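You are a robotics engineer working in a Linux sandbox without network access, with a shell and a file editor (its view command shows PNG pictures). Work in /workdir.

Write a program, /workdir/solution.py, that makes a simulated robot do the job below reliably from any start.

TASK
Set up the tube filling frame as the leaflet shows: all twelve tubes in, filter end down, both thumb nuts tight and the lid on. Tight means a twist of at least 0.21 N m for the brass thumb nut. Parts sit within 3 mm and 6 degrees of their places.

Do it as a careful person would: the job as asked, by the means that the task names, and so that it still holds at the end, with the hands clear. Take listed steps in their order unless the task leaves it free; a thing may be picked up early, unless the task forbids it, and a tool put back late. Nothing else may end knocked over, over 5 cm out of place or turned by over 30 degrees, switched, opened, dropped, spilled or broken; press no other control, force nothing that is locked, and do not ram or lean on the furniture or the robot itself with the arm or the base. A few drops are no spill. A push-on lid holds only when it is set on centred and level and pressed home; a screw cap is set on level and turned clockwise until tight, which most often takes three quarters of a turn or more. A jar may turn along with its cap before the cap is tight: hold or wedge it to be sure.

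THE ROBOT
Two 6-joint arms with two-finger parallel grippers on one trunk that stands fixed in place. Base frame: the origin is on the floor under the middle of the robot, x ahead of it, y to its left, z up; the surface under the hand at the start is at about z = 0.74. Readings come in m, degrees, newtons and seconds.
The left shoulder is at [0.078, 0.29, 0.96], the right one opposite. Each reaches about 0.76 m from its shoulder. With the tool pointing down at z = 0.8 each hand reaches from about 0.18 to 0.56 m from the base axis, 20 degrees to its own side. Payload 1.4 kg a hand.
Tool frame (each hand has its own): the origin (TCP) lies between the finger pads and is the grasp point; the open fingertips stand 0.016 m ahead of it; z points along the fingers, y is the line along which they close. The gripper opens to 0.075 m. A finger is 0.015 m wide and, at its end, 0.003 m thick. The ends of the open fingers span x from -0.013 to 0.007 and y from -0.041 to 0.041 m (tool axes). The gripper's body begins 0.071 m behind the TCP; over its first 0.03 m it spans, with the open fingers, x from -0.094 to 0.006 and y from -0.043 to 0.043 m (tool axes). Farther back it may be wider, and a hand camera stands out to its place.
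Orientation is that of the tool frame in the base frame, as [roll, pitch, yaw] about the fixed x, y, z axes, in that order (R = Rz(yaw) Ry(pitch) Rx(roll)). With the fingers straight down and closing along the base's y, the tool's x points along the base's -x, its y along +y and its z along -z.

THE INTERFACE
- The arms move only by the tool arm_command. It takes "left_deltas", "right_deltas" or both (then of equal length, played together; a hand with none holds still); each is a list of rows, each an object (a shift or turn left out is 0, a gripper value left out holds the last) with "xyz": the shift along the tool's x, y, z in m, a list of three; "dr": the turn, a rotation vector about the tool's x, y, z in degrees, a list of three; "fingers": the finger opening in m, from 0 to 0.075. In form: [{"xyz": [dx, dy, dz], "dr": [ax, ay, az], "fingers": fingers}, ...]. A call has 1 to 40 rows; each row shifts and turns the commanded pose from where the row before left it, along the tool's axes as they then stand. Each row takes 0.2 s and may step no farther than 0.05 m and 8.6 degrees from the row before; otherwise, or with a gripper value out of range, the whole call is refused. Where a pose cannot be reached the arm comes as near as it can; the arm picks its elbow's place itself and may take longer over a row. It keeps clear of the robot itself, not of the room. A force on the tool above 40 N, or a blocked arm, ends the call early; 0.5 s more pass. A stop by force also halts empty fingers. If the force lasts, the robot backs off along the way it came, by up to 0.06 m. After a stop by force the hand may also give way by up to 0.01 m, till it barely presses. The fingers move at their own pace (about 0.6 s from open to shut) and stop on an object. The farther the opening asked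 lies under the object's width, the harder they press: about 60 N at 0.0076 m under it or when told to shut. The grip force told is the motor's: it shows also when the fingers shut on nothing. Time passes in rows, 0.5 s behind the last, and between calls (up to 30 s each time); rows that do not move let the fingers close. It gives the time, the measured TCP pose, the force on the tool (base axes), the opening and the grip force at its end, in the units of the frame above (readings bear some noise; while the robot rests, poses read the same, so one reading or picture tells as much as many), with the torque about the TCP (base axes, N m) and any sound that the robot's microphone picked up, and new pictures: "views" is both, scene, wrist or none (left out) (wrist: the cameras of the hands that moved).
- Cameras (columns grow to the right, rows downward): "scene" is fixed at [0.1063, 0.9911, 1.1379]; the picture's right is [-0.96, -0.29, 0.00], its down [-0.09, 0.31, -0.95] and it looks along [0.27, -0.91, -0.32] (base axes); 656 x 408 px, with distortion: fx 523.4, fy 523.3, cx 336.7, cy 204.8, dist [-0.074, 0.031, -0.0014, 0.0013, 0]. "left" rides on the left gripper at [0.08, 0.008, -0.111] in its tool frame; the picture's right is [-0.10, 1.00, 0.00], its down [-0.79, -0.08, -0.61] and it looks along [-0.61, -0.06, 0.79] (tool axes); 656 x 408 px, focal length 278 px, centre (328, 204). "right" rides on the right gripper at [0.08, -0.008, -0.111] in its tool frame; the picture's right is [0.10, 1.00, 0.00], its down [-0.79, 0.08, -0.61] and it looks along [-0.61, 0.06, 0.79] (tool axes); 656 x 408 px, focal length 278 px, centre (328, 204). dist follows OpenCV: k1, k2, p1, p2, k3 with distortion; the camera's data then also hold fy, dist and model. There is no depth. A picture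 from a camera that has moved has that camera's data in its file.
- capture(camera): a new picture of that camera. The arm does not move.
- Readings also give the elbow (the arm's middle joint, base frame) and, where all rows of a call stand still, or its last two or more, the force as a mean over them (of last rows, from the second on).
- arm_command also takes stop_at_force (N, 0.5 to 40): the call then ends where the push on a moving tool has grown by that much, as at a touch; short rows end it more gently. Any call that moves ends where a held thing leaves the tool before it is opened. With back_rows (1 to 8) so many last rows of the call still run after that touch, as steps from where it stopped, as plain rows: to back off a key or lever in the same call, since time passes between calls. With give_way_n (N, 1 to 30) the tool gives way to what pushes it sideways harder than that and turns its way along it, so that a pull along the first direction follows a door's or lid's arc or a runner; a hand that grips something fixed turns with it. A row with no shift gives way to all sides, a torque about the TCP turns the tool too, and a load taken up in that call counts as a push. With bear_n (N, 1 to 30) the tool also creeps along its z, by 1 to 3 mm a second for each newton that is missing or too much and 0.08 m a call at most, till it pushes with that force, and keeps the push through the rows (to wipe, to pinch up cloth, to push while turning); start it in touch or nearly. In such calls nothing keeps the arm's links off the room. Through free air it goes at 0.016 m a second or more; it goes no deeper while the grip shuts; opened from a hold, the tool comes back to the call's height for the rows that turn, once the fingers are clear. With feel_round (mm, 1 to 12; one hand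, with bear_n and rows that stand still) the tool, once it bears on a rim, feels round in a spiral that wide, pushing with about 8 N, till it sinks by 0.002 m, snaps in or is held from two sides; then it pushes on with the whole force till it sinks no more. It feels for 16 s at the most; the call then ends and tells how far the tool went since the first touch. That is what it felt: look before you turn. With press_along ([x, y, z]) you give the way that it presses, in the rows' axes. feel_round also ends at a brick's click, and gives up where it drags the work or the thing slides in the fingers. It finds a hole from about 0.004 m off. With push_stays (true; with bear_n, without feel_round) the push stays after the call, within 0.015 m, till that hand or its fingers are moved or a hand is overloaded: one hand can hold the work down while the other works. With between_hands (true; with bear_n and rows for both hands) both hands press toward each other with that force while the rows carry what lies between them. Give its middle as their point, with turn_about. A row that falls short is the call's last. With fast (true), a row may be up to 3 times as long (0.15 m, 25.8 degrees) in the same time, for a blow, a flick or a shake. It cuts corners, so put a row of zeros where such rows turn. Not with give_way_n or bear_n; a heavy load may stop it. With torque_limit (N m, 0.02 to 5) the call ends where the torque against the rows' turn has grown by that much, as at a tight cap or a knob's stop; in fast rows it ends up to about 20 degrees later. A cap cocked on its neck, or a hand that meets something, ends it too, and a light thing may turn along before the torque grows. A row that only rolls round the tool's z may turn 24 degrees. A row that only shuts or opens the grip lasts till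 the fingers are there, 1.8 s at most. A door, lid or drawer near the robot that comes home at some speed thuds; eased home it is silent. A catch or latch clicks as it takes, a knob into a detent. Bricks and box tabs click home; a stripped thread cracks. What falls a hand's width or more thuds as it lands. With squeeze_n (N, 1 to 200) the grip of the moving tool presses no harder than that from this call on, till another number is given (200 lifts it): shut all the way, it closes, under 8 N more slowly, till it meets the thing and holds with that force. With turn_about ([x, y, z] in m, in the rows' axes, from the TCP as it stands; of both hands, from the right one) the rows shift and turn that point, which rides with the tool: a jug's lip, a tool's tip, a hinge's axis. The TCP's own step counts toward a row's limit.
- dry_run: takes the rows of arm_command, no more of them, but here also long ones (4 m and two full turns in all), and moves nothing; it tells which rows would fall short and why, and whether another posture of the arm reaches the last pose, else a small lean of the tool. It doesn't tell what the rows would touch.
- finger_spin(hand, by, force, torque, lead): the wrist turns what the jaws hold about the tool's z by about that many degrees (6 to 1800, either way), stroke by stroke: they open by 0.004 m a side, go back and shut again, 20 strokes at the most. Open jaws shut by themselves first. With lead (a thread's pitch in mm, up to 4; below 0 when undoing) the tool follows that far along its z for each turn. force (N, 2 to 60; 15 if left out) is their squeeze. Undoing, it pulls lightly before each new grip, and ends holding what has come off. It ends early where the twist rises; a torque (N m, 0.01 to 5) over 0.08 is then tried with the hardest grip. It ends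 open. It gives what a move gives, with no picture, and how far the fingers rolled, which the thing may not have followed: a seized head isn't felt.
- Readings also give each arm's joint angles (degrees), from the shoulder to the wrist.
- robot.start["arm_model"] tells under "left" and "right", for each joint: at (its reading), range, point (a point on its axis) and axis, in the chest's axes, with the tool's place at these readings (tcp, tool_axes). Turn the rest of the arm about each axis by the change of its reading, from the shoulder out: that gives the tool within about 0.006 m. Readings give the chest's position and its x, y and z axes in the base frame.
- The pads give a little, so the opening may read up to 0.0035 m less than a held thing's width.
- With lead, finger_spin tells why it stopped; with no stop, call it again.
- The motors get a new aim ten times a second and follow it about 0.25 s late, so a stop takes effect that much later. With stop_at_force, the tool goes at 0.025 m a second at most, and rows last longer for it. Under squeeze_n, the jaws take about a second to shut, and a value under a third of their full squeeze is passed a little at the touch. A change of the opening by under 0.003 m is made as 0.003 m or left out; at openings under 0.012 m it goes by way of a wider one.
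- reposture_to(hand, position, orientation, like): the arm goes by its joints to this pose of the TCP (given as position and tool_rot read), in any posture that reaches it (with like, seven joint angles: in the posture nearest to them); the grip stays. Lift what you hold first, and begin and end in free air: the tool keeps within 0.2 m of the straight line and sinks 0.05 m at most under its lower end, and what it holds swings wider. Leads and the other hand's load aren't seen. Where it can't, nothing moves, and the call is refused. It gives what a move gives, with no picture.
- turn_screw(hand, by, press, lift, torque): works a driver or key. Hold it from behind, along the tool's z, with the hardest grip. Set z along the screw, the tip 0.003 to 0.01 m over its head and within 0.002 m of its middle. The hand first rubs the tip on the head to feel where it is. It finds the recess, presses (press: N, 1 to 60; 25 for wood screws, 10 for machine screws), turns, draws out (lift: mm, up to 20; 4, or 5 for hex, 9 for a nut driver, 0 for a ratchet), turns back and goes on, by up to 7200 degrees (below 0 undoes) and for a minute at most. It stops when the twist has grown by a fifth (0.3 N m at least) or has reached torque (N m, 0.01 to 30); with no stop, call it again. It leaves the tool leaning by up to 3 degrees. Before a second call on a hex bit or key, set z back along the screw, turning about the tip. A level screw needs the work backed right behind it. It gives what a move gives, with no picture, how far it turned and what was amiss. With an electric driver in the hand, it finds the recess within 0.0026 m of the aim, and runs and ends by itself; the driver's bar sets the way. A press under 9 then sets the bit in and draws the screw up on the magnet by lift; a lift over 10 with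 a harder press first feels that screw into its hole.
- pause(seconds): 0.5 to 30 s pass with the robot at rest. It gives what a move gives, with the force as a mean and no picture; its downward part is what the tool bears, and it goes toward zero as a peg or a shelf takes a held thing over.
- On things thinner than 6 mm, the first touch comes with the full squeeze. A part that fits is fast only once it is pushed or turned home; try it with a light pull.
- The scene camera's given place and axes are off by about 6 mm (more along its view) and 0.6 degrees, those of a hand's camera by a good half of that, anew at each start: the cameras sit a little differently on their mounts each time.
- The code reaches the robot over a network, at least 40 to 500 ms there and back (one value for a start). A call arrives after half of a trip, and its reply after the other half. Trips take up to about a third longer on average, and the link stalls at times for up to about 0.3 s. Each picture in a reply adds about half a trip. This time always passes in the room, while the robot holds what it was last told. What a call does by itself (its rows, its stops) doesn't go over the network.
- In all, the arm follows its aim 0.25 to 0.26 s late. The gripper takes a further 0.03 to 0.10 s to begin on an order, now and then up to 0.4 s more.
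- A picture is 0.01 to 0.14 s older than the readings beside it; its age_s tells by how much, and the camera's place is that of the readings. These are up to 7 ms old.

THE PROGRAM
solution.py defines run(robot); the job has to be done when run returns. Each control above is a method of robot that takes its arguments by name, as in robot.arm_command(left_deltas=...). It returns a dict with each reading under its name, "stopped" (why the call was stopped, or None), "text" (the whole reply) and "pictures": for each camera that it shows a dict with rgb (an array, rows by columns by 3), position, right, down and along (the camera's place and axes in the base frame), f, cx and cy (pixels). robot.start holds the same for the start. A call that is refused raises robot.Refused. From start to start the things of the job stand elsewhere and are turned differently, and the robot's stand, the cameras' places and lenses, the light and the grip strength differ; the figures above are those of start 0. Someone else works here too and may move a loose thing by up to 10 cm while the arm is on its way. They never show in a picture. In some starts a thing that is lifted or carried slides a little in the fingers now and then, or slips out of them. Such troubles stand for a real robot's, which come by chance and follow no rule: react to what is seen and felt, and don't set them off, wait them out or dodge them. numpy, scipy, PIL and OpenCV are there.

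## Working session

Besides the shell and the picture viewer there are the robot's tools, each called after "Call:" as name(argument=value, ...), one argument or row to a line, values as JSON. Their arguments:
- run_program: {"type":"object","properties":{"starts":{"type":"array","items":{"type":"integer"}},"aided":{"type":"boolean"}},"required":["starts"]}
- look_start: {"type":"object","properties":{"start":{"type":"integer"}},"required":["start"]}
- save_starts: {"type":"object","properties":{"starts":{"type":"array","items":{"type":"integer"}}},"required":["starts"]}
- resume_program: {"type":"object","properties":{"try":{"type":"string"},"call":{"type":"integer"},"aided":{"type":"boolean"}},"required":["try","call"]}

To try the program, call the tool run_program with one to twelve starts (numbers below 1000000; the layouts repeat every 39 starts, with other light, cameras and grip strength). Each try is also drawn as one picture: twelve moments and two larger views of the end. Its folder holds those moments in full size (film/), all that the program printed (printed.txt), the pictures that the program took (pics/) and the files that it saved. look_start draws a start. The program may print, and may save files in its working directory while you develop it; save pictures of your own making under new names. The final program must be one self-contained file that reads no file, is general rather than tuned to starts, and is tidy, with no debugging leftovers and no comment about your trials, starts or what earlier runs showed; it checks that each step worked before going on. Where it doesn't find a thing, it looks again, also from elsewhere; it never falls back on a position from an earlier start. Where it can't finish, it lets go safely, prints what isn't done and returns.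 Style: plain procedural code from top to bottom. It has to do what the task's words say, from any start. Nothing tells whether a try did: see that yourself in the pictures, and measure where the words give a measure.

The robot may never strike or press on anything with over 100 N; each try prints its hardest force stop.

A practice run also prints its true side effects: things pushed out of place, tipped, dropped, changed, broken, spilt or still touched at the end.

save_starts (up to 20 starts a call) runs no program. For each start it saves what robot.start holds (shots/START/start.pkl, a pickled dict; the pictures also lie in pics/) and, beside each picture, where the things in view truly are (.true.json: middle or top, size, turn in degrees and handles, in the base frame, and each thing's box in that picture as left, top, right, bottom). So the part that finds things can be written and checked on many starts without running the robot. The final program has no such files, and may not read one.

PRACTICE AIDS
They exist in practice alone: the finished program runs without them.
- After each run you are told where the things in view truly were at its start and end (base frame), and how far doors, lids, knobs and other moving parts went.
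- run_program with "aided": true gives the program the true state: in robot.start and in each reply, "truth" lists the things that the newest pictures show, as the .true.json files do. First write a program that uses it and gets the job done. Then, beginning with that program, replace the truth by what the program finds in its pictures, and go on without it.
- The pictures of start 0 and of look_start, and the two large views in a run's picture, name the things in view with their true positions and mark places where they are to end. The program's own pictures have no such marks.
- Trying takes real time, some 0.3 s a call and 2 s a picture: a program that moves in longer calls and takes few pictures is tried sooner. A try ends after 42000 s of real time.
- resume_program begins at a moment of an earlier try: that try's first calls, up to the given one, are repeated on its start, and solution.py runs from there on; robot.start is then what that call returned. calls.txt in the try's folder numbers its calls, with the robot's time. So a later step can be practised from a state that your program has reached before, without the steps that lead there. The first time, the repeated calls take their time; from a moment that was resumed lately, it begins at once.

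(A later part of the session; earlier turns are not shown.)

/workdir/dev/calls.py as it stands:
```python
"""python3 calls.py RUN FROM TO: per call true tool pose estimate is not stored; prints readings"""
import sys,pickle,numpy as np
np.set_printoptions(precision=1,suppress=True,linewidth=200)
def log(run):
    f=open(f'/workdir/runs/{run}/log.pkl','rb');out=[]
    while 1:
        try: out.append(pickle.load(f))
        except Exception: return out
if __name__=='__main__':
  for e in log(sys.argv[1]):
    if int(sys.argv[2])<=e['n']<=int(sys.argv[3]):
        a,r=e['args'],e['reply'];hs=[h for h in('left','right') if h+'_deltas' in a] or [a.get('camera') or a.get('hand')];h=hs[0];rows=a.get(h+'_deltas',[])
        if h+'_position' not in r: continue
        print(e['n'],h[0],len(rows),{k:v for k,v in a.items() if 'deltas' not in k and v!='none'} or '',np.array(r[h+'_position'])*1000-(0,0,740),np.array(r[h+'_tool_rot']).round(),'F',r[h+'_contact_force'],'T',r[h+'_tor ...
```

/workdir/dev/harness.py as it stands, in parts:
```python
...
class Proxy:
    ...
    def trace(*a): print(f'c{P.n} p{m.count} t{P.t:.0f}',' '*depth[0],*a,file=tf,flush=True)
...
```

View /workdir/v/m.png

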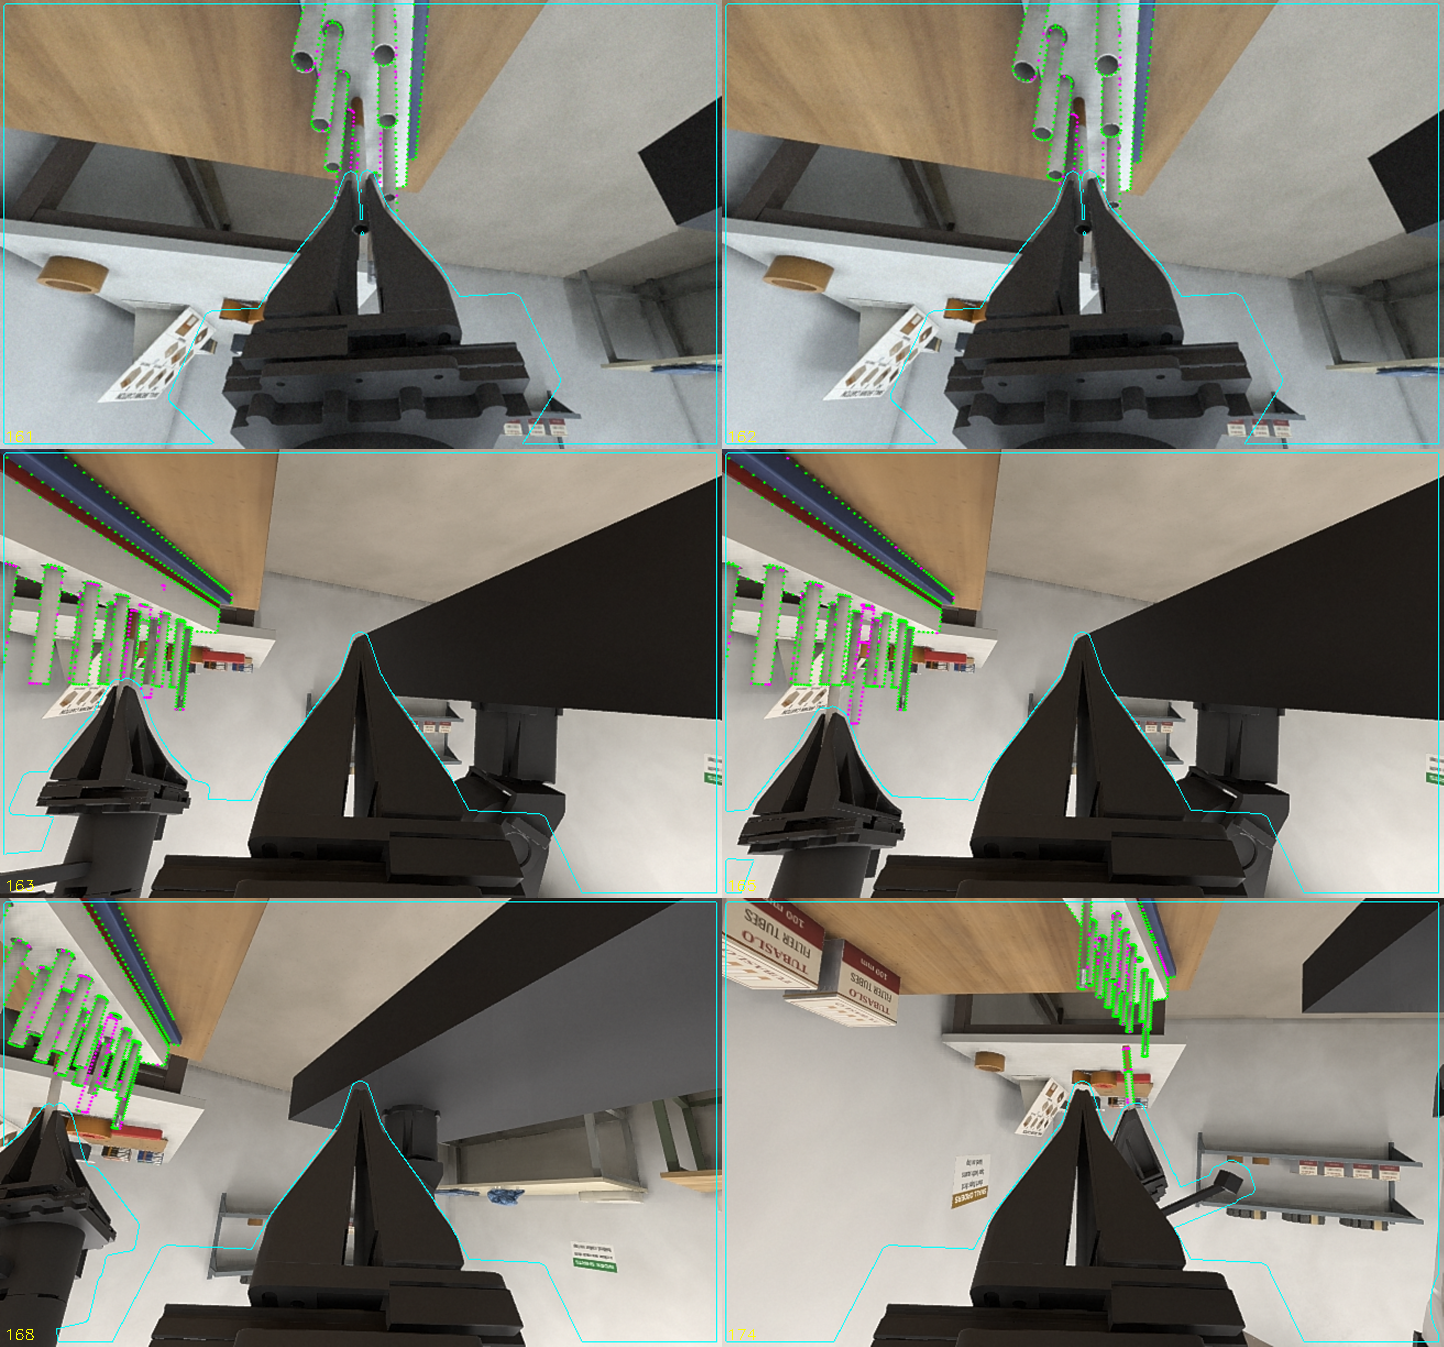

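```bash
cd /workdir/dev; awk '{c=substr($1,2)+0} c>=440 && c<=463 || c>=519 && c<=600' ../runs/049_start350/trace.txt | cut -c1-150 | head -120
```

```text
c442 p153 t1062      see l 10 bad:   held tube 1 ok [373.2 415.5  57. ]
c442 p153 t1062     watch_over left tube 1 <-14,-14,0>
c443 p154 t1068       see r 13 bad:   held tube 1 ok [373.  415.4  56.6]
c443 p154 t1068      err tube [0.4 0.5 3.2] side 0.6 top 3.2 F [ 3.2 -0.3 -0.2]
c444 p155 t1070      see l 10 bad:   held tube 1 ok [363.1 413.1  51.5]
c444 p155 t1070     watch_over left tube 1 <-14,-14,0>
c445 p156 t1070       see r 13 bad:   held tube 1 ok [367.3 401.9  53.5]
c445 p156 t1070      err tube [ -9.3 -10.5   0.1] side 14.1 top 0.1 F [-0.  -0.4 21.4]
c450 p157 t1077      see l 10 bad:   held tube 1 ok [371.1 413.7  56.7]
c450 p157 t1077     watch_over left tube 1 <-14,-14,0>
c451 p158 t1077       see r 13 bad:   held tube 1 ok [372.4 410.   56.1]
c453 p159 t1080      see l 10 bad:   held tube 1 ok [362.8 414.9  56.6]
c458 p160 t1085      see l 9 bad: t8  held tube 1 ok [374.  414.7  57. ]
c462 p161 t1089      see l 8 bad: t10 t8  held tube 1 ok [372.6 414.9  56.9]
c462 p161 t1089      err tube [-0.2  0.2  3.5] side 0.2 top 3.5 F [ 1.7 -0.4 -1.7]
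c463 p162 t1092      see l 10 bad: t8  held tube 1 ok [362.3 413.2  43.5]
c463 p162 t1092     watch_over left tube 1 <-14,-14,0>
c519 p188 t1194       see r 15 bad:   held tube 1 ok [341.6 411.6  49.8]
c523 p189 t1200      see l 18 bad: t1 t3  held tube 1 BAD [372.9 415.2  56.1]
c524 p190 t1203      see r 13 bad:   held tube 1 ok [373.5 407.7  59.3]
c528 p191 t1207      see l 17 bad: t1 t3  held tube 1 BAD [373.1 414.4  56.5]
c529 p192 t1210      see r 15 bad:   held tube 1 ok [370.1 410.7  58.4]
c531 p193 t1213      see l 16 bad: t1 t9  held tube 1 BAD [373.3 416.4  57.4]
c532 p194 t1217      see r 14 bad:   held tube 1 ok [373.8 411.5  59.3]
c533 p194 t1219      err tube [ 2.  -0.   3.9] side 2.0 top 3.9 F [ 3.6  0.8 -0.2]
c534 p195 t1222      see l 16 bad: t9  held tube 1 ok [404.2 422.5  50. ]
c534 p195 t1222     watch_over left tube 1 <-14,-14,0>
c535 p196 t1224       see r 14 bad: t1  held tube 1 BAD [404.4 423.   49.9]
c535 p196 t1224      err tube [32.5 -3.  -3.5] side 32.6 top -3.5 F [-0.2 -0.  17.4]
c538 p197 t1230      see l 16 bad: t1  held tube 1 BAD [373.8 415.3  57.2]
c539 p198 t1233      see r 15 bad:   held tube 1 ok [348.6 419.4  54.9]
c539 p198 t1233     watch_over left tube 1 <-14,-14,0>
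c540 p199 t1237       see r 15 bad:   held tube 1 ok [341.3 415.1  60.6]
c543 p200 t1242      see l 16 bad: t1 t3  held tube 1 BAD [372.2 415.6  55.2]
c544 p201 t1246      see r 14 bad:   held tube 1 ok [374.8 407.9  57.6]
c547 p202 t1250      see l 18 bad:   held tube 1 ok [367.1 401.   60.2]
c550 p203 t1254      see l 18 bad:   held tube 1 ok [373.5 414.   56.7]
c552 p203 t1256      err tube [-1.2  0.1  3.3] side 1.2 top 3.3 F [-1.1 -0.3  0.6]
c553 p204 t1258      see l 16 bad:   held tube 1 ok [373.2 415.1  44.5]
c553 p204 t1258     watch_over left tube 1 <-14,-14,0>
c554 p205 t1261       see r 15 bad:   held tube 1 ok [373.1 415.   44. ]
c554 p205 t1261      err tube [ 0.4 -0.1 -9.5] side 0.4 top -9.5 F [ 0.4 -0.   0.6]
c554 p205 t1261     err tube [ 0.4 -0.1 -9.5] side 0.4 top -9.5 F [ 0.4 -0.   0.6]
c555 p205 t1263    let_go left tube 1 block <373,415,23> #6
c557 p206 t1267      see l 18 bad:  
c557 p206 t1267  persist advance sleeve 1
c557 p206 t1267   pick left sleeve 1 (<5,-0,55>,<5,-0,55>)
c560 p207 t1281     see l 6 bad:  
c563 p207 t1288    grip left sleeve 1
c564 p207 t1291     = None open 21.1 grip 16.4 F [2.3, -2.5, 3.4] T [-0.02, 0.06, 0.02]
c566 p208 t1295     see l 4 bad: s1  held sleeve 1 BAD [333.5 -24.2  86.6]
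c567 p209 t1299     see r 21 bad:   held sleeve 1 ok [333.4 -24.   86.9]
c567 p209 t1299   put_in_frame left sleeve 1
c568 p210 t1304     see l 11 bad:   held sleeve 1 ok [425.7 298.  178.6]
c569 p210 t1306    thread left sleeve 1 <-112,0,54>
c573 p211 t1309      see l 11 bad: t3  held sleeve 1 ok [426.5 299.8 156.2]
c573 p211 t1309     watch_over left sleeve 1 <-112,0,54>
c574 p212 t1313       see r 11 bad:   held sleeve 1 ok [426.1 299.9 156.1]
c574 p212 t1313      err sleeve [1.2 0.6 4.3] side 1.3 top 4.3 F [-1.2  0.5 -0.5]
c575 p213 t1316      see l 13 bad:   held sleeve 1 ok [425.2 299.9 141.5]
c575 p213 t1316     watch_over left sleeve 1 <-112,0,54>
c576 p214 t1316       see r 11 bad:   held sleeve 1 ok [424.8 299.9 141.3]
c576 p214 t1316      err sleeve [ -0.1   0.5 -10.5] side 0.5 top -10.5 F [-0.5  0.4  1.8]
c576 p214 t1316     err sleeve [ -0.1   0.5 -10.5] side 0.5 top -10.5 F [-0.5  0.4  1.8]
c577 p214 t1322    let_go left sleeve 1 base <425,299,55> #6
c579 p215 t1326      see l 14 bad:  
c579 p215 t1326  persist advance sleeve 2
c579 p215 t1326   pick left sleeve 2 (<5,-0,55>,<5,-0,55>)
c581 p216 t1335     see l 6 bad:  
c585 p216 t1343    grip left sleeve 2
c586 p216 t1346     = None open 21.4 grip 15.9 F [2.0, -2.1, 3.7] T [0.04, 0.05, -0.03]
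c588 p217 t1350     see l 6 bad:   held sleeve 2 ok [387.6 -64.1  84.3]
c588 p217 t1350   put_in_frame left sleeve 2
c589 p218 t1358     see l 14 bad: s2  held sleeve 2 BAD [354.5 513.1 176.1]
c590 p219 t1364     see r 11 bad:   held sleeve 2 ok [353.9 512.1 176.4]
c591 p219 t1366    thread left sleeve 2 <112,0,54>
c593 p220 t1368      see l 14 bad: s2  held sleeve 2 BAD [356.3 513.  155.7]
c594 p221 t1372      see r 16 bad:   held sleeve 2 ok [356.8 513.6 155.6]
c594 p221 t1372     watch_over left sleeve 2 <112,0,54>
c595 p222 t1375       see r 17 bad:   held sleeve 2 ok [356.4 513.6 154.9]
c600 p223 t1380      see l 14 bad: s2  held sleeve 2 BAD [356.7 513.5 156.6]
```

```bash
cd /workdir/dev; cat > t89.py <<'E'
"""per threading: number of pushes, and the misses"""
import sys,glob,re,os,collections
C=collections.Counter()
for d in sorted(sum([glob.glob(f'/workdir/runs/{p}*') for p in sys.argv[1:]],[])):
    if not os.path.exists(d+'/trace.txt'): continue
    cur=None;last=''
    for l in list(open(d+'/trace.txt'))+['c0 p0 t0 persist x x']:
        w=l.split()
        if w[3]=='persist':
            if cur and cur['pushes']:
                k=cur['name'].split()[0];C[k,len(cur['pushes'])]+=1
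                if len(cur['pushes'])>1 or cur['raise']: print(os.path.basename(d)[-3:],cur['c'],cur['name'],'pics',int(pp[1:])-cur['p'],'bad',cur['bad'],'raise',cur['raise'],' '.join(cur['pushes']))
            cur=dict(name=' '.join(w[5:7]),pushes=[],bad=0,c=w[0],p=int(w[1][1:]),st=0,**{'raise':0})
        elif cur:
            if w[3]=='thread': cur['st']=0
            if w[3]=='err':
                if cur['st']==0: cur['st']=1;cur['pre']=l.split('side')[1].split()[0]
                elif cur['st']==1:
                    s,t=float(l.split('side')[1].split()[0]),float(l.split('top')[1].split()[0]);fz=l.split()[-1].strip(']') or l.split()[-2]
                    cur['pushes'].append(f'({cur["pre"]}>{s:.0f},{t:.0f},F{fz})');cur['st']=2 if s<3.5 and t<-4.9 else 0
            cur['bad']+='BAD' in l;cur['raise']+=w[3]=='RAISE'
        pp=w[1] if w[1]!='p0' else pp
print(sorted(C.items()))
E
python3 t89.py 047 048 049 | cut -c1-220; grep -c "" st_a.txt st_b.txt; grep -h -E "FAIL|RETRY" st_a.txt st_b.txt | cut -c1-400
```

```text
313 c33 pad pics 17 bad 0 raise 1 (1.1>1,-11,F0.4)
313 c151 tube 6 pics 15 bad 0 raise 0 (0.8>2,-0,F16.4) (2.2>1,-9,F2.7)
313 c187 tube 10 pics 16 bad 0 raise 0 (0.5>2,-0,F13.2) (2.0>1,-7,F1.5)
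313 c351 tube 3 pics 13 bad 0 raise 0 (0.9>4,-1,F19.) (2.2>0,-9,F1.7)
313 c514 nut 1 pics 19 bad 3 raise 0 (0.5>2,-2,F5.5) (0.4>1,-7,F-0.8)
314 c124 tube 2 pics 13 bad 0 raise 0 (1.1>5,-0,F14.4) (1.7>0,-10,F2.6)
314 c179 tube 1 pics 15 bad 0 raise 0 (1.2>2,-1,F13.3) (1.4>1,-8,F2.2)
314 c268 tube 8 pics 13 bad 0 raise 0 (1.0>3,-1,F24.5) (1.2>0,-8,F2.4)
315 c147 tube 9 pics 15 bad 0 raise 0 (1.3>4,-0,F16.5) (2.1>0,-8,F1.4)
315 c210 tube 11 pics 14 bad 0 raise 0 (1.0>5,-0,F13.1) (0.9>0,-9,F1.9)
315 c413 tube 2 pics 16 bad 2 raise 0 (1.3>1,3,F25.8) (0.6>1,-10,F0.8)
315 c503 tray pics 16 bad 0 raise 0 (1.2>1,1,F3.8) (0.6>1,-15,F-2.4)
315 c575 nut 2 pics 18 bad 4 raise 1 (1.4>0,-8,F4.5)
317 c115 tube 2 pics 16 bad 0 raise 0 (0.7>1,-0,F9.9) (1.4>0,-7,F1.5)
317 c200 tube 1 pics 13 bad 0 raise 0 (1.9>3,-1,F13.3) (0.5>0,-10,F1.)
317 c229 tube 8 pics 16 bad 0 raise 0 (0.6>3,-1,F15.7) (1.3>2,-10,F1.4)
317 c312 tube 10 pics 16 bad 0 raise 0 (1.6>3,-0,F15.9) (3.0>1,-8,F1.5)
317 c551 nut 2 pics 16 bad 0 raise 0 (0.4>6,0,F4.7) (1.1>1,-5,F0.2)
318 c222 tube 5 pics 34 bad 0 raise 2 (1.9>4,0,F12.) (1.4>1,-7,F1.2)
318 c420 tube 6 pics 18 bad 0 raise 0 (2.3>3,0,F13.4) (1.5>1,-8,F2.4)
318 c712 nut 2 pics 15 bad 0 raise 0 (0.6>3,-0,F12.5) (1.6>0,-9,F1.3)
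318 c885 lid pics 14 bad 0 raise 1 (1.4>1,-7,F0.9)
320 c183 tube 7 pics 14 bad 0 raise 0 (1.2>3,-0,F12.8) (2.0>1,-12,F2.1)
320 c309 tube 11 pics 12 bad 0 raise 0 (0.1>4,-0,F15.3) (1.5>0,-9,F1.2)
320 c363 tube 10 pics 14 bad 0 raise 0 (0.6>1,-0,F15.5) (0.5>0,-9,F2.1)
321 c216 tube 4 pics 15 bad 0 raise 0 (0.8>4,0,F13.2) (0.8>0,-8,F2.1)
321 c260 tube 2 pics 16 bad 0 raise 0 (1.3>3,-0,F12.8) (2.1>1,-6,F3.2)
321 c699 lid pics 12 bad 0 raise 0 (0.7>4,1,F7.9) (1.6>1,-6,F1.5)
322 c48 pad pics 21 bad 0 raise 0 (0.3>5,-0,F16.6) (0.6>1,-11,F0.3)
322 c144 tube 12 pics 14 bad 0 raise 0 (0.1>3,-0,F5.4) (1.0>0,-10,F1.)
322 c180 tube 10 pics 13 bad 0 raise 0 (1.9>4,-0,F13.3) (1.9>1,-12,F1.3)
322 c250 tube 6 pics 15 bad 0 raise 0 (0.9>2,1,F11.5) (1.3>0,-10,F2.1)
322 c319 tube 4 pics 17 bad 0 raise 0 (1.9>3,-1,F4.9) (2.1>0,-8,F1.8)
322 c367 tube 9 pics 16 bad 0 raise 0 (0.8>2,-0,F14.7) (2.1>0,-10,F1.9)
323 c335 tube 6 pics 17 bad 0 raise 0 (0.6>4,-0,F11.7) (0.3>1,-7,F2.6)
323 c524 nut 1 pics 17 bad 1 raise 1 (0.6>3,-2,F11.1) (1.7>1,-6,F0.8)
325 c91 tube 2 pics 15 bad 0 raise 0 (0.8>5,-1,F17.2) (0.9>0,-13,F-0.4)
325 c169 tube 8 pics 18 bad 1 raise 0 (2.0>3,-4,F14.7) (1.1>0,-8,F2.1)
325 c434 tray pics 25 bad 1 raise 1 (1.1>1,-12,F-2.1) (0.7>4,-1,F27.4) (0.8>2,-13,F-1.7)
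326 c185 tube 7 pics 15 bad 0 raise 0 (0.6>4,-1,F11.6) (0.2>0,-7,F0.7)
326 c281 tube 3 pics 12 bad 0 raise 0 (1.2>2,-1,F13.4) (0.8>0,-10,F1.4)
326 c310 tube 11 pics 18 bad 0 raise 0 (2.1>3,-0,F14.8) (3.2>0,-11,F1.3)
326 c671 nut 2 pics 14 bad 3 raise 0 (0.8>1,-4,F0.6) (0.9>1,-7,F1.1)
345 c149 tube 3 pics 16 bad 0 raise 0 (0.9>3,-0,F12.) (1.1>1,-8,F1.9)
345 c195 tube 1 pics 15 bad 0 raise 0 (1.9>2,-1,F12.1) (1.9>0,-9,F2.3)
345 c292 tube 11 pics 14 bad 0 raise 0 (0.5>3,-0,F15.5) (2.8>1,-7,F1.8)
345 c331 tube 4 pics 16 bad 0 raise 0 (0.6>3,-1,F16.8) (1.3>0,-9,F1.8)
345 c472 sleeve 1 pics 14 bad 0 raise 0 (0.4>2,-0,F18.2) (1.5>0,-9,F2.4)
345 c560 nut 1 pics 15 bad 3 raise 0 (0.1>2,-1,F9.5) (0.9>0,-9,F1.3)
327 c227 tube 9 pics 13 bad 0 raise 0 (0.7>3,-1,F17.4) (0.8>0,-8,F1.8)
327 c257 tube 2 pics 16 bad 0 raise 0 (0.8>3,-0,F17.6) (1.5>1,-8,F1.5)
327 c394 sleeve 2 pics 15 bad 0 raise 0 (0.5>1,-3,F0.2) (0.6>1,-10,F1.4)
327 c471 nut 1 pics 14 bad 0 raise 0 (0.4>3,-1,F12.2) (1.0>0,-9,F3.5)
328 c82 tube 11 pics 14 bad 0 raise 0 (0.5>4,-0,F13.) (0.6>0,-9,F0.9)
328 c165 tube 12 pics 16 bad 0 raise 0 (1.3>2,-0,F18.) (0.1>0,-8,F1.1)
328 c396 sleeve 2 pics 16 bad 0 raise 0 (0.1>3,-1,F9.5) (0.8>1,-10,F1.2)
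328 c503 nut 2 pics 12 bad 0 raise 0 (0.4>2,-0,F9.9) (1.5>0,-9,F4.2)
329 c168 tube 10 pics 15 bad 0 raise 0 (0.6>3,-0,F11.1) (0.5>1,-8,F0.7)
329 c236 tube 6 pics 16 bad 0 raise 0 (1.0>2,-0,F8.4) (1.5>0,-8,F1.2)
329 c336 tube 4 pics 15 bad 0 raise 0 (1.8>3,-0,F7.2) (1.6>1,-11,F0.7)
330 c136 tube 3 pics 17 bad 0 raise 0 (0.4>2,-1,F15.2) (2.1>1,-7,F1.4)
330 c226 tube 7 pics 13 bad 0 raise 0 (1.2>3,-1,F19.7) (2.4>0,-10,F2.)
330 c525 nut 2 pics 15 bad 0 raise 0 (0.5>2,-0,F9.9) (0.6>0,-8,F0.9)
331 c32 pad pics 27 bad 0 raise 0 (1.0>3,0,F19.6) (1.0>7,-15,F-0.1) (1.0>0,-6,F0.)
331 c130 tube 5 pics 17 bad 0 raise 0 (0.5>4,-4,F10.3) (1.6>1,-8,F2.2)
333 c174 tube 5 pics 14 bad 0 raise 0 (0.5>4,-0,F15.1) (1.2>1,-6,F1.1)
333 c258 tube 8 pics 14 bad 0 raise 0 (0.9>3,-0,F15.2) (1.4>0,-8,F1.7)
333 c367 sleeve 1 pics 13 bad 0 raise 0 (0.2>4,-1,F9.3) (0.9>0,-11,F1.5)
334 c121 pad pics 21 bad 0 raise 0 (1.0>1,-2,F1.4) (0.8>1,-12,F0.5)
334 c254 tube 9 pics 16 bad 0 raise 0 (0.2>2,-0,F12.7) (1.0>0,-8,F-0.5)
334 c302 tube 7 pics 14 bad 0 raise 0 (0.3>3,-1,F11.3) (2.0>1,-8,F0.7)
334 c431 tube 10 pics 22 bad 0 raise 0 (0.5>2,-0,F14.9) (2.4>4,-0,F12.5) (1.8>1,-8,F3.)
334 c488 tube 8 pics 20 bad 0 raise 0 (0.6>3,-1,F13.6) (2.1>4,-0,F14.7) (0.5>1,-9,F1.3)
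334 c725 nut 1 pics 13 bad 0 raise 0 (0.7>3,-0,F14.2) (0.5>0,-8,F1.1)
335 c126 tube 8 pics 14 bad 0 raise 0 (0.5>4,-0,F12.8) (0.0>1,-10,F0.6)
335 c229 tube 4 pics 17 bad 1 raise 0 (0.4>12,-12,F1.2) (0.5>0,-8,F1.4)
335 c287 tube 5 pics 15 bad 2 raise 0 (0.6>3,0,F17.4) (2.1>0,-8,F0.9)
336 c63 pad pics 16 bad 0 raise 1 (1.3>1,-13,F0.5)
336 c198 tube 12 pics 14 bad 0 raise 0 (0.6>3,-0,F14.7) (1.4>1,-7,F0.9)
336 c382 tube 3 pics 13 bad 0 raise 0 (0.9>5,-0,F20.3) (1.4>0,-12,F1.2)
336 c412 tube 1 pics 47 bad 7 raise 0 (2.0>4,-10,F0.9) (1.4>5,-0,F17.) (1.1>4,-5,F2.1) (1.0>1,-1,F15.7) (1.5>4,0,F16.3) (0.6>0,-8,F2.5)
336 c544 sleeve 2 pics 13 bad 0 raise 0 (0.3>3,-1,F14.) (1.0>1,-8,F1.9)
336 c803 lid pics 11 bad 0 raise 1 (0.4>1,-5,F0.2)
339 c132 block pics 12 bad 0 raise 1 (0.3>0,-10,F-2.1)
339 c165 tube 5 pics 16 bad 0 raise 0 (0.4>1,-0,F9.5) (1.9>1,-9,F1.5)
339 c238 tube 9 pics 12 bad 0 raise 0 (0.8>4,-0,F11.1) (1.4>0,-10,F1.4)
339 c269 tube 1 pics 13 bad 0 raise 0 (1.0>3,-0,F13.4) (0.6>0,-7,F0.3)
339 c447 sleeve 1 pics 15 bad 0 raise 0 (1.2>3,-0,F13.5) (1.6>1,-9,F1.7)
340 c178 tube 3 pics 15 bad 0 raise 0 (1.0>3,-1,F12.7) (0.8>1,-7,F1.4)
340 c235 tube 7 pics 13 bad 0 raise 0 (0.4>2,-1,F13.9) (1.8>1,-10,F1.9)
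340 c266 tube 9 pics 15 bad 0 raise 0 (0.9>4,1,F9.9) (1.9>1,-8,F2.1)
340 c308 tube 2 pics 13 bad 1 raise 0 (0.6>4,-0,F12.6) (1.5>0,-10,F3.5)
340 c527 tray pics 19 bad 0 raise 0 (0.8>2,1,F4.2) (1.3>1,-12,F-1.7)
340 c597 nut 1 pics 16 bad 0 raise 0 (0.5>3,-2,F14.1) (1.8>0,-8,F1.7)
340 c788 lid pics 22 bad 0 raise 0 (0.5>3,1,F9.) (1.4>6,-2,F10.5) (1.5>1,-6,F3.1)
353 c149 tube 4 pics 16 bad 0 raise 0 (1.0>3,-1,F16.) (2.0>1,-9,F1.4)
353 c225 tube 3 pics 13 bad 1 raise 0 (0.3>2,-0,F19.4) (1.3>1,-8,F1.8)
353 c485 nut 1 pics 22 bad 5 raise 1 (1.0>0,-9,F-0.4)
337 c118 pad pics 18 bad 0 raise 1 (0.6>1,-14,F-0.5)
337 c284 tube 3 pics 14 bad 1 raise 0 (0.4>2,-0,F13.9) (0.6>1,-8,F1.4)
337 c377 tube 9 pics 14 bad 0 raise 0 (1.8>3,-1,F15.9) (0.7>1,-8,F1.4)
337 c414 tube 11 pics 12 bad 0 raise 0 (1.7>3,-1,F16.7) (0.7>0,-9,F1.9)
338 c196 tube 7 pics 17 bad 0 raise 0 (0.3>4,-0,F19.8) (0.4>1,-8,F2.6)
338 c359 tube 6 pics 16 bad 0 raise 0 (0.5>3,-3,F23.6) (1.8>0,-9,F2.)
338 c436 sleeve 1 pics 17 bad 0 raise 0 (0.3>3,-0,F14.3) (1.9>1,-8,F1.7)
338 c583 nut 2 pics 26 bad 4 raise 0 (1.1>7,-1,F5.1) (0.4>0,-4,F1.4) (1.1>0,-6,F2.3)
338 c788 lid pics 14 bad 0 raise 1 (0.4>1,-4,F0.6)
343 c113 pad pics 18 bad 0 raise 1 (1.5>1,-11,F1.1)
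343 c344 tube 7 pics 18 bad 0 raise 0 (0.9>3,-0,F16.1) (2.1>0,-9,F1.8)
343 c424 tube 11 pics 14 bad 0 raise 0 (1.0>3,-1,F9.1) (2.0>1,-9,F1.6)
343 c459 tube 4 pics 16 bad 0 raise 0 (1.9>0,-3,F9.9) (1.6>0,-11,F0.6)
343 c536 tube 6 pics 15 bad 0 raise 0 (0.7>4,-4,F11.2) (1.9>0,-9,F0.9)
343 c773 nut 2 pics 15 bad 0 raise 0 (0.8>2,-0,F6.2) (0.9>0,-9,F2.9)
344 c197 tube 8 pics 15 bad 0 raise 0 (1.4>2,-0,F10.4) (1.9>0,-5,F1.1)
344 c237 tube 6 pics 15 bad 0 raise 0 (0.2>2,-0,F14.) (0.7>0,-8,F1.8)
344 c276 tube 4 pics 17 bad 0 raise 0 (2.0>2,-1,F12.8) (2.3>0,-9,F1.3)
344 c342 tube 9 pics 12 bad 0 raise 0 (1.4>4,-0,F14.5) (2.0>0,-7,F1.8)
344 c441 tube 3 pics 15 bad 0 raise 0 (0.6>2,-0,F16.9) (2.8>1,-10,F1.8)
344 c529 sleeve 2 pics 16 bad 0 raise 0 (0.8>3,-1,F9.6) (0.7>0,-10,F-2.3)
344 c576 tray pics 13 bad 0 raise 1 (1.2>1,-11,F-2.5)
344 c607 nut 1 pics 14 bad 2 raise 1 (0.7>0,-8,F1.7)
346 c124 tube 2 pics 18 bad 0 raise 0 (1.0>3,-1,F11.9) (1.4>1,-7,F1.8)
346 c196 tube 6 pics 12 bad 0 raise 0 (0.3>6,-0,F17.3) (1.6>0,-8,F1.3)
346 c273 tube 3 pics 17 bad 3 raise 0 (0.8>1,2,F1.9) (0.6>1,-15,F1.7)
346 c316 tube 5 pics 14 bad 0 raise 0 (0.2>5,-0,F16.9) (1.7>0,-8,F0.5)
346 c371 tube 7 pics 12 bad 0 raise 0 (1.9>3,-0,F17.6) (1.2>1,-8,F1.6)
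346 c401 tube 12 pics 14 bad 0 raise 0 (0.5>2,-1,F17.3) (1.8>1,-8,F1.4)
346 c549 nut 1 pics 24 bad 2 raise 1 (0.9>4,-0,F10.5) (2.0>0,-9,F1.5)
346 c619 nut 2 pics 13 bad 0 raise 0 (1.2>1,-5,F1.4) (0.3>0,-9,F1.)
346 c796 lid pics 20 bad 0 raise 0 (0.8>2,-2,F2.1) (1.0>2,0,F-0.3) (1.0>1,-8,F6.1)
348 c170 tube 7 pics 24 bad 1 raise 0 (0.9>2,-4,F6.3) (1.0>1,-2,F6.7) (0.8>1,-6,F2.4)
348 c258 tube 5 pics 14 bad 0 raise 0 (0.6>3,-0,F7.6) (1.3>0,-8,F0.6)
348 c323 tube 3 pics 12 bad 0 raise 0 (0.4>3,-0,F11.7) (1.7>1,-12,F1.8)
348 c447 tube 6 pics 14 bad 0 raise 0 (1.0>4,-0,F14.) (1.7>0,-6,F1.4)
348 c633 tray pics 18 bad 0 raise 0 (0.7>2,-0,F11.1) (1.2>1,-11,F-1.8)
348 c724 nut 2 pics 21 bad 4 raise 0 (0.3>3,-2,F4.6) (1.4>1,-6,F1.3)
349 c174 tube 1 pics 15 bad 0 raise 0 (1.2>3,0,F10.4) (1.2>0,-10,F0.7)
349 c213 tube 3 pics 16 bad 0 raise 0 (0.3>3,-0,F11.9) (0.4>1,-6,F1.4)
349 c285 tube 7 pics 15 bad 0 raise 0 (1.0>3,-0,F13.9) (1.6>0,-13,F1.)
349 c389 tube 4 pics 22 bad 0 raise 0 (1.7>1,-4,F2.6) (1.2>3,-0,F7.6) (1.2>0,-6,F1.6)
349 c447 tube 6 pics 17 bad 0 raise 0 (0.9>4,0,F15.5) (0.6>1,-8,F1.7)
349 c514 tube 8 pics 16 bad 0 raise 0 (0.9>3,-0,F14.7) (1.2>1,-9,F1.1)
349 c587 tube 12 pics 13 bad 0 raise 0 (0.8>3,-0,F12.1) (1.4>1,-7,F1.)
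349 c621 sleeve 1 pics 15 bad 0 raise 0 (0.6>3,-1,F10.3) (1.4>0,-13,F1.)
349 c684 tray pics 22 bad 0 raise 1 (1.1>1,-13,F-3.5)
349 c957 lid pics 15 bad 0 raise 0 (0.5>4,-2,F5.8) (0.7>1,-5,F0.8)
350 c426 tube 1 pics 57 bad 19 raise 3 (0.6>14,0,F21.4) (0.2>12,-20,F18.) (3.2>35,-2,F7.1) (2.0>33,-4,F17.4) (1.2>0,-10,F0.6)
350 c579 sleeve 2 pics 27 bad 7 raise 0 (0.3>2,-1,F15.8) (1.5>3,-0,F13.1) (2.1>1,-11,F2.5)
355 c194 tube 2 pics 26 bad 2 raise 0 (1.0>2,-1,F15.) (2.0>2,-1,F9.7) (1.9>1,-4,F2.2) (1.5>0,-9,F0.4)
355 c251 tube 4 pics 15 bad 1 raise 0 (1.8>3,-0,F15.3) (1.6>1,-7,F1.2)
355 c436 tube 5 pics 13 bad 3 raise 0 (0.4>3,-1,F15.1) (0.8>1,-8,F1.3)
355 c640 nut 1 pics 21 bad 1 raise 0 (0.6>2,-1,F6.2) (0.6>1,-3,F1.5) (0.8>0,-9,F1.7)
357 c258 tube 2 pics 14 bad 0 raise 0 (0.5>3,-0,F7.2) (0.8>0,-10,F2.9)
357 c341 tube 6 pics 23 bad 0 raise 0 (0.4>1,-2,F5.4) (0.6>2,-0,F7.3) (1.5>0,-8,F1.)
357 c480 tube 12 pics 15 bad 0 raise 0 (0.7>2,-0,F13.4) (1.8>0,-7,F2.2)
357 c521 sleeve 1 pics 13 bad 0 raise 0 (0.1>2,-1,F12.7) (0.6>0,-10,F0.8)
357 c617 nut 1 pics 14 bad 3 raise 2 (0.8>0,-10,F2.2)
365 c237 tube 2 pics 13 bad 0 raise 0 (0.5>4,-0,F11.4) (0.3>0,-7,F2.3)
365 c268 tube 12 pics 13 bad 0 raise 0 (1.1>3,-0,F13.6) (2.3>1,-7,F2.)
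365 c567 nut 2 pics 14 bad 0 raise 1 (0.7>0,-8,F1.1)
[(('block', 1), 35), (('lid', 1), 29), (('lid', 2), 2), (('lid', 3), 2), (('nut', 1), 49), (('nut', 2), 15), (('nut', 3), 2), (('pad', 1), 32), (('pad', 2), 2), (('pad', 3), 1), (('sleeve', 1), 57), (('sleeve', 2), 10), 
st_a.txt:23
st_b.txt:22
35:350L38+lid82 31s 289M 513c stage:lblock tow:base240 tow:base192 tow:base120 st4.1 tow:pad168 l:pad(drop11) l:block(drop5) l:sleeve 1 l:sleeve 2 tow:tray240 stage:rtray l:tray l:nut 1 RETRY(no place to look from) l:nut 2 l40 l40 stage:rlid l:lid
```

```bash
cd /workdir/dev; export PYTHONPATH=.:$PYTHONPATH; cat t65.py; for r in 049_start357 049_start346 048_start353 047_start315 049_start365 049_start344 047_start323; do echo $r; grep -B3 "RAISE" ../runs/$r/trace.txt | cut -c1-130; done | head -90
```

```text
"""overlays cropped about a part: t65.py RUN name scale half n.."""
import sys
from dbg import *
run,name,sc,half=sys.argv[1],sys.argv[2],float(sys.argv[3]),int(sys.argv[4]);ims=[]
for n in map(int,sys.argv[5:]):
    v=snap(run,n);m.picture=lambda h:{};p0=m.where(name)[:3,3];m.observe(v);im=overlay(v,sc)
    C=m.true_camera(v)[0];c=m.project(v,m.apply(m.inverse(C)@m.where(name),m.part_points(m.kind(name) and name).mean(0)[None]))[0]
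    L=m.outline(v,name,m.inverse(C)@m.where(name),m.occluders(C))
    for u in L['pixels']: cv2.circle(im,tuple(np.int32(((u+.5)*sc-.5)*8)),8,(0,0,255),-1,cv2.LINE_AA,3)
    im=cv2.getRectSubPix(im,(int(2*half*sc),int(2*half*sc)),tuple(map(float,c*sc)));cv2.putText(im,f'{n} {v["shares"][name]}'[:9],(4,14),0,.5,(0,255,255),1);ims.append(im)
    print(n,v['hand'],p0,m.where(name)[:3,3],v['shares'][name],m.to_step(m.S['pose'][name])*np.r_[[57.3]*3,1,1,1])
mont(ims,3,'/workdir/v/m.png')
049_start357
c23 p18 t95    put_on_table right lid {} #550
c24 p19 t104      see r 4 bad:   held lid ok [ 416.3 -551.    87.5]
c25 p19 t107       ! stopped in row 8 (right hand): the held thing left the tool; the commanded pose is now the measured one
c25 p19 t107     RAISE stopped in row 8 (right hand): the held thing left the tool; the comma
--
c633 p222 t1235      err nut [1.  0.4 3.6] side 1.0 top 3.6 F [ 5.6 -0.5  0. ]
c634 p223 t1238      see r 9 bad: nut1  held nut 1 BAD [ 443.4 -230.   146.5]
c635 p224 t1243      see l 4 bad: nut1  held nut 1 BAD [ 443.8 -230.2  146.1]
c635 p224 t1243     RAISE the nut doesn't sit in the hand as it should
--
c637 p224 t1246   put_in_frame right nut 1
c637 p224 t1246   put_on_table right nut 1 {}
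c638 p225 t1251     see r 6 bad:   held nut 1 ok [ 529.3 -309.9   90.3]
c638 p225 t1251    RAISE the right arm can't reach there
049_start346
c572 p221 t1116      err nut [0.2 0.2 3.6] side 0.3 top 3.6 F [-1.3  0.2  0.3]
c573 p222 t1119      see r 8 bad: nut1  held nut 1 BAD [308.2  48.2 148.4]
c574 p223 t1122      see l 17 bad: nut1 t12  held nut 1 BAD [308.1  48.2 148.2]
c574 p223 t1122     RAISE the nut doesn't sit in the hand as it should
048_start353
c509 p204 t1171      see r 16 bad:   held nut 1 ok [328.1 -26.6 155.7]
c513 p205 t1174      see l 5 bad: nut1  held nut 1 BAD [329.1 -28.  156. ]
c514 p206 t1177      see r 18 bad: nut1 t8  held nut 1 BAD [330.3 -29.6 157.2]
c514 p206 t1177     RAISE the nut doesn't sit in the hand as it should
047_start315
c583 p220 t1147     = None open 27.0 grip 16.1 F [-4.5, -3.0, 2.2] T [-0.08, 0.06, -0.04]
c586 p222 t1152     see r 0 bad: nut2  held nut 2 BAD [675.8  15.7  91. ]
c587 p223 t1156     see l 3 bad: nut2  held nut 2 BAD [675.9  17.4  94.2]
c587 p223 t1156    RAISE the nut doesn't sit in the hand as it should
049_start365
c567 p203 t1173   pick right nut 2 (<6,2,32>,<6,2,32>)
c568 p204 t1178     see r 1 bad:  
c571 p204 t1183    grip right nut 2
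c573 p204 t1190     RAISE the fingers met 0 mm instead of the nut
049_start344
c580 p213 t1123    grip right tray
c581 p213 t1125     = None open 56.0 grip 58.4 F [-5.8, 1.4, 2.3] T [-0.08, -0.12, 0.01]
c583 p213 t1129      ! stopped in row 6 (right hand): the held thing left the tool; the commanded pose is now the measured one
c583 p213 t1129    RAISE stopped in row 6 (right hand): the held thing left the tool; the comma
--
c614 p227 t1204     see r 8 bad:   held nut 1 ok [ 397.1 -300.3   85.8]
c614 p227 t1204   put_in_frame right nut 1
c615 p227 t1207      ! heard: thud | stopped in row 10 (right hand): the held thing left the tool; the commanded pose is now the m
c615 p227 t1207    RAISE stopped in row 10 (right hand): the held thing left the tool; the comm
047_start323
c524 p191 t1162   pick right nut 1 (<2,3,32>,<2,3,32>)
c526 p192 t1167     see r 13 bad: t4 t6 
c529 p192 t1173    grip right nut 1
c531 p192 t1180     RAISE the fingers met 0 mm instead of the nut
```

```bash
cd /workdir/dev; export PYTHONPATH=.:$PYTHONPATH; python3 t65.py 049_start357 "nut 1" 4 45 221 222 223 224 229 230; cp ../v/m.png ../v/m0.png;  python3 t65.py 049_start346 "nut 1" 4 45 221 222 223; cp ../v/m.png ../v/m1.png; python3 -c "
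import cv2,numpy as np
a=cv2.imread('../v/m0.png');b=cv2.imread('../v/m1.png');cv2.imwrite('../v/m.png',np.vstack([a,b]))"; python3 calls.py 049_start365 566 582; grep -A14 "c571 p204" ../runs/049_start365/trace.txt | cut -c1-140
```

```text
221 right [ 454.31 -229.17  155.49] [ 454.2  -228.7   154.98] 0.8181818181818182 [ -44.93 -164.56    3.7     3.4     0.1    32.61]
222 left [ 454.01 -228.72  155.  ] [ 453.64 -228.79  155.38] 0.8571064588850894 [ -44.89 -164.43    3.74    3.63    0.07   32.29]
223 right [ 443.28 -230.41  145.5 ] [ 461.84 -227.18  143.92] 0.6666666666666666 [ 43.43 159.2    5.54 -14.51   0.74  37.54]
224 left [ 443.81 -230.21  146.17] [ 443.81 -230.2   146.15] 0.4538253801128283 [ -44.89 -164.4     3.72    3.62    0.09   32.42]
229 right [318.58 -50.01 142.5 ] [318.7  -50.38 142.48] 0.71875 [ 45.24 166.09   3.52  -2.65   0.07  29.65]
230 left [318.59 -50.04 142.4 ] [318.58 -50.04 142.4 ] 0.47233785282993107 [ 45.06 165.56   4.15  -3.01  -0.04  29.69]
221 right [312.61  52.98 155.02] [312.11  53.09 155.52] 0.7954545454545454 [  21.96 -169.41   -1.42   -2.11    0.29   30.43]
222 right [307.79  48.23 147.7 ] [310.75  51.63 149.51] 0.7906976744186046 [-23.09 178.2    0.06  -6.52   0.19  29.93]
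223 left [308.1   48.19 148.26] [308.11  48.2  148.24] 0.2915475242780012 [  21.96 -169.41   -1.42   -2.12    0.29   30.44]
566 r 4  [409.9 -41.1 179.3] [-180.   14. -140.] F [-1.4, -1.6, 0.1] T [-0.05, -0.01, -0.04] o45.6 0.0 
567 r 6 {'views': 'wrist'} [409.3 -42.1 217.5] [-180.   13. -140.] F [-5.5, -2.9, -2.1] T [0.03, -0.04, -0.06] o45.6 0.0 
568 r 17 {'views': 'wrist'} [ 592.4 -203.1  115.4] [ 180.   44. -165.] F [0.9, -0.8, 2.9] T [-0.04, 0.09, 0.07] o45.6 0.0 
569 r 9  [ 592.  -201.7   57.6] [ 180.   44. -165.] F [-0.2, -0.9, 2.7] T [0.01, 0.1, 0.05] o45.6 0.2 
570 r 1  [ 592.7 -203.2   57.7] [ 180.   44. -165.] F [-3.7, -0.4, 1.5] T [0.01, 0.1, 0.05] o45.6 0.1 
571 r 7  [ 594.  -202.3   45.5] [ 180.   44. -165.] F [-0.2, 0.2, 2.1] T [0.0, 0.14, -0.04] o45.6 0.1 
572 r 6 {'squeeze_n': 20} [ 594.5 -202.2   45.3] [ 180.   44. -165.] F [-1.9, 0.4, 1.1] T [-0.04, 0.02, -0.05] o0.0 10.0 
573 r 4  [ 594.9 -202.8   45.4] [ 180.   44. -165.] F [-1.8, 0.4, 0.4] T [-0.03, 0.05, -0.04] o46.0 0.0 
574 l 2  [320.7 154.2 236.2] [-170.   52.  175.] F [1.1, -1.2, -0.9] T [0.01, 0.05, 0.03] o0.0 9.9 
575 r 8  [ 596.5 -203.3  116.5] [ 180.   44. -165.] F [-0.1, 1.0, -2.9] T [0.01, -0.04, -0.1] o46.0 0.0 
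576 r 9 {'views': 'wrist'} [ 574.2 -264.1  117.9] [177.  44. 163.] F [-0.2, 0.1, -3.1] T [0.0, 0.05, 0.05] o9.7 0.0 
578 r 9 {'views': 'wrist'} [ 633.8 -115.3  121.1] [ 179.   45. -163.] F [-7.2, -2.3, 0.5] T [0.04, -0.05, -0.09] o45.6 0.1 
579 r 9  [ 631.8 -114.1   59.3] [ 179.   44. -163.] F [0.2, -0.6, 2.2] T [-0.03, 0.04, -0.07] o45.6 0.1 
580 r 7  [ 633.3 -113.8   46.2] [ 179.   44. -163.] F [-0.5, 0.2, 2.9] T [0.04, 0.07, -0.01] o45.6 0.0 
581 r 6 {'squeeze_n': 20} [ 633.4 -113.8   45.1] [ 179.   44. -163.] F [2.7, 1.7, 2.5] T [-0.01, 0.16, -0.02] o27.3 16.6 
582 r 5  [ 631.9 -113.9   55.6] [ 179.   44. -163.] F [1.7, 0.1, -4.1] T [0.03, -0.05, 0.02] o27.3 15.9 
c571 p204 t1183    grip right nut 2
c573 p204 t1190     RAISE the fingers met 0 mm instead of the nut
c573 p204 t1190   PRINT Trying again: the fingers met 0 mm instead of the 
c573 p204 t1190   recover
c575 p204 t1193   locate nut 2
c575 p204 t1193    confirm nut 2
c577 p206 t1196     detect ({}) nut 2 [ 584.4 -198.9] 130 (<-15,0,9>,<-13,-7,9>,<-8,-13,9>,<-0,-15,9>)
c577 p206 t1196      = 0.89
c577 p206 t1196      see r 1 bad:  
c577 p206 t1196   pick right nut 2 (<-4,-4,32>,<-4,-4,32>)
c578 p207 t1199     see r 1 bad:  
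c580 p207 t1204    grip right nut 2
c581 p207 t1207     = None open 27.3 grip 16.6 F [2.7, 1.7, 2.5] T [-0.01, 0.16, -0.02]
c583 p208 t1211     see r 1 bad:   held nut 2 ok [ 624.6 -112.    93.5]
c583 p208 t1211   put_in_frame right nut 2
```

View /workdir/v/m.png

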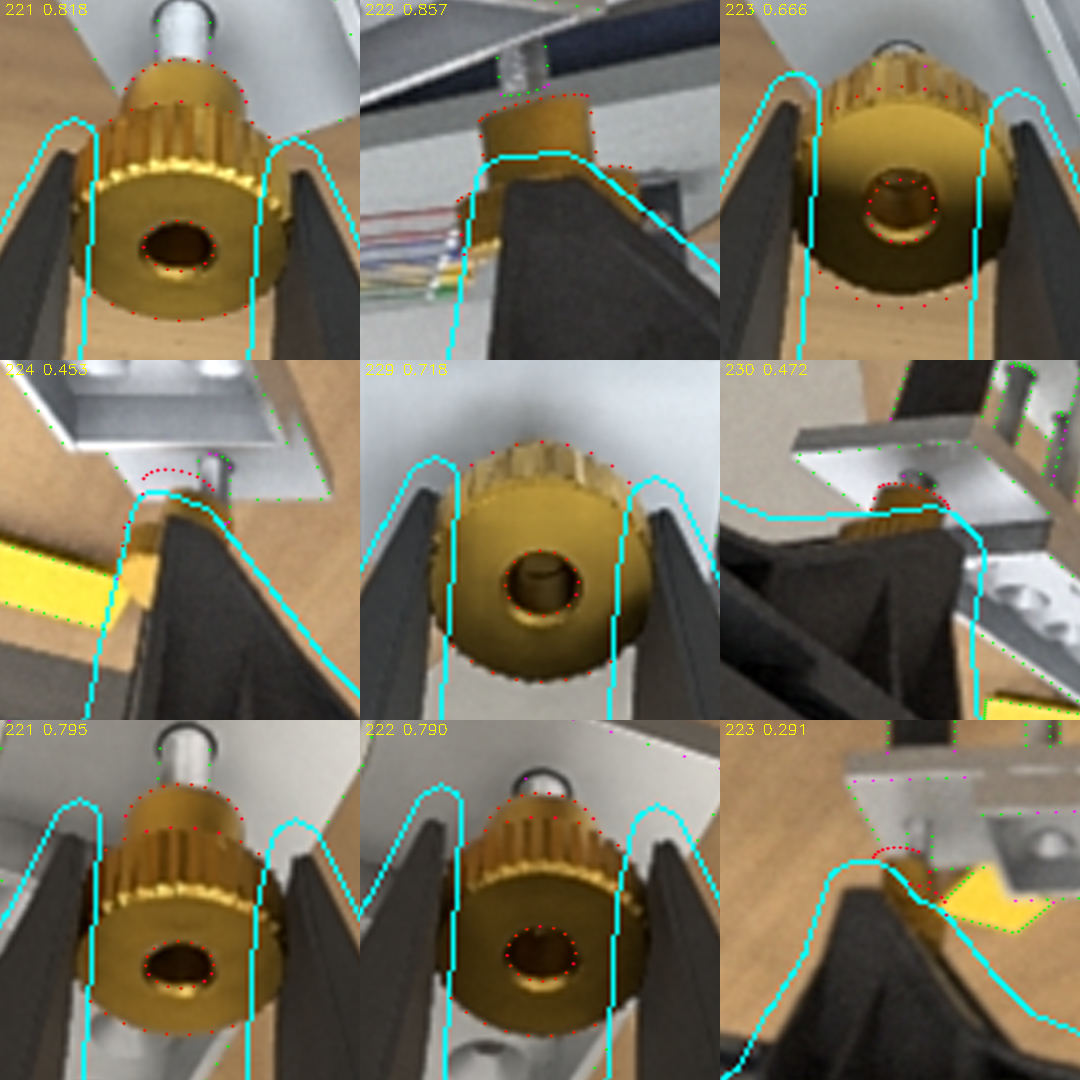

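```bash
cd /workdir/dev; sleep 570; grep -c "" st_a.txt st_b.txt; grep -h -E "FAIL|RETRY" st_a.txt st_b.txt | cut -c1-500
```

```text
st_a.txt:50
st_b.txt:46
35:350L38+lid82 31s 289M 513c stage:lblock tow:base240 tow:base192 tow:base120 st4.1 tow:pad168 l:pad(drop11) l:block(drop5) l:sleeve 1 l:sleeve 2 tow:tray240 stage:rtray l:tray l:nut 1 RETRY(no place to look from) l:nut 2 l40 l40 stage:rlid l:lid
71:350L38+block64 29s 290M 501c stage:lblock tow:base240 tow:base240 tow:base96 st4.1 tow:pad168 l:pad(drop17) l:block l:sleeve 1 l:sleeve 2 tow:tray240 l:tray l:nut 1 RETRY(no place to look from) l:nut 2 l40 l40 stage:rlid l:lid
```

```bash
cd /workdir/dev; sleep 570; grep -c "" st_a.txt st_b.txt; grep -h -E "FAIL|RETRY" st_a.txt st_b.txt | cut -c1-500
```

```text
st_a.txt:77
st_b.txt:71
35:350L38+lid82 31s 289M 513c stage:lblock tow:base240 tow:base192 tow:base120 st4.1 tow:pad168 l:pad(drop11) l:block(drop5) l:sleeve 1 l:sleeve 2 tow:tray240 stage:rtray l:tray l:nut 1 RETRY(no place to look from) l:nut 2 l40 l40 stage:rlid l:lid
71:350L38+block64 29s 290M 501c stage:lblock tow:base240 tow:base240 tow:base96 st4.1 tow:pad168 l:pad(drop17) l:block l:sleeve 1 l:sleeve 2 tow:tray240 l:tray l:nut 1 RETRY(no place to look from) l:nut 2 l40 l40 stage:rlid l:lid
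107:350L38+tray54 21s 290M 493c stage:lblock tow:base240 tow:base192 tow:base144 st4.2 tow:pad168 l:pad(drop17) l:block(drop11) l:sleeve 1 l:sleeve 2 stage:rtray l:tray l:nut 1 RETRY(no place to look from) l:nut 2 l40 l40 stage:rlid l:lid
```

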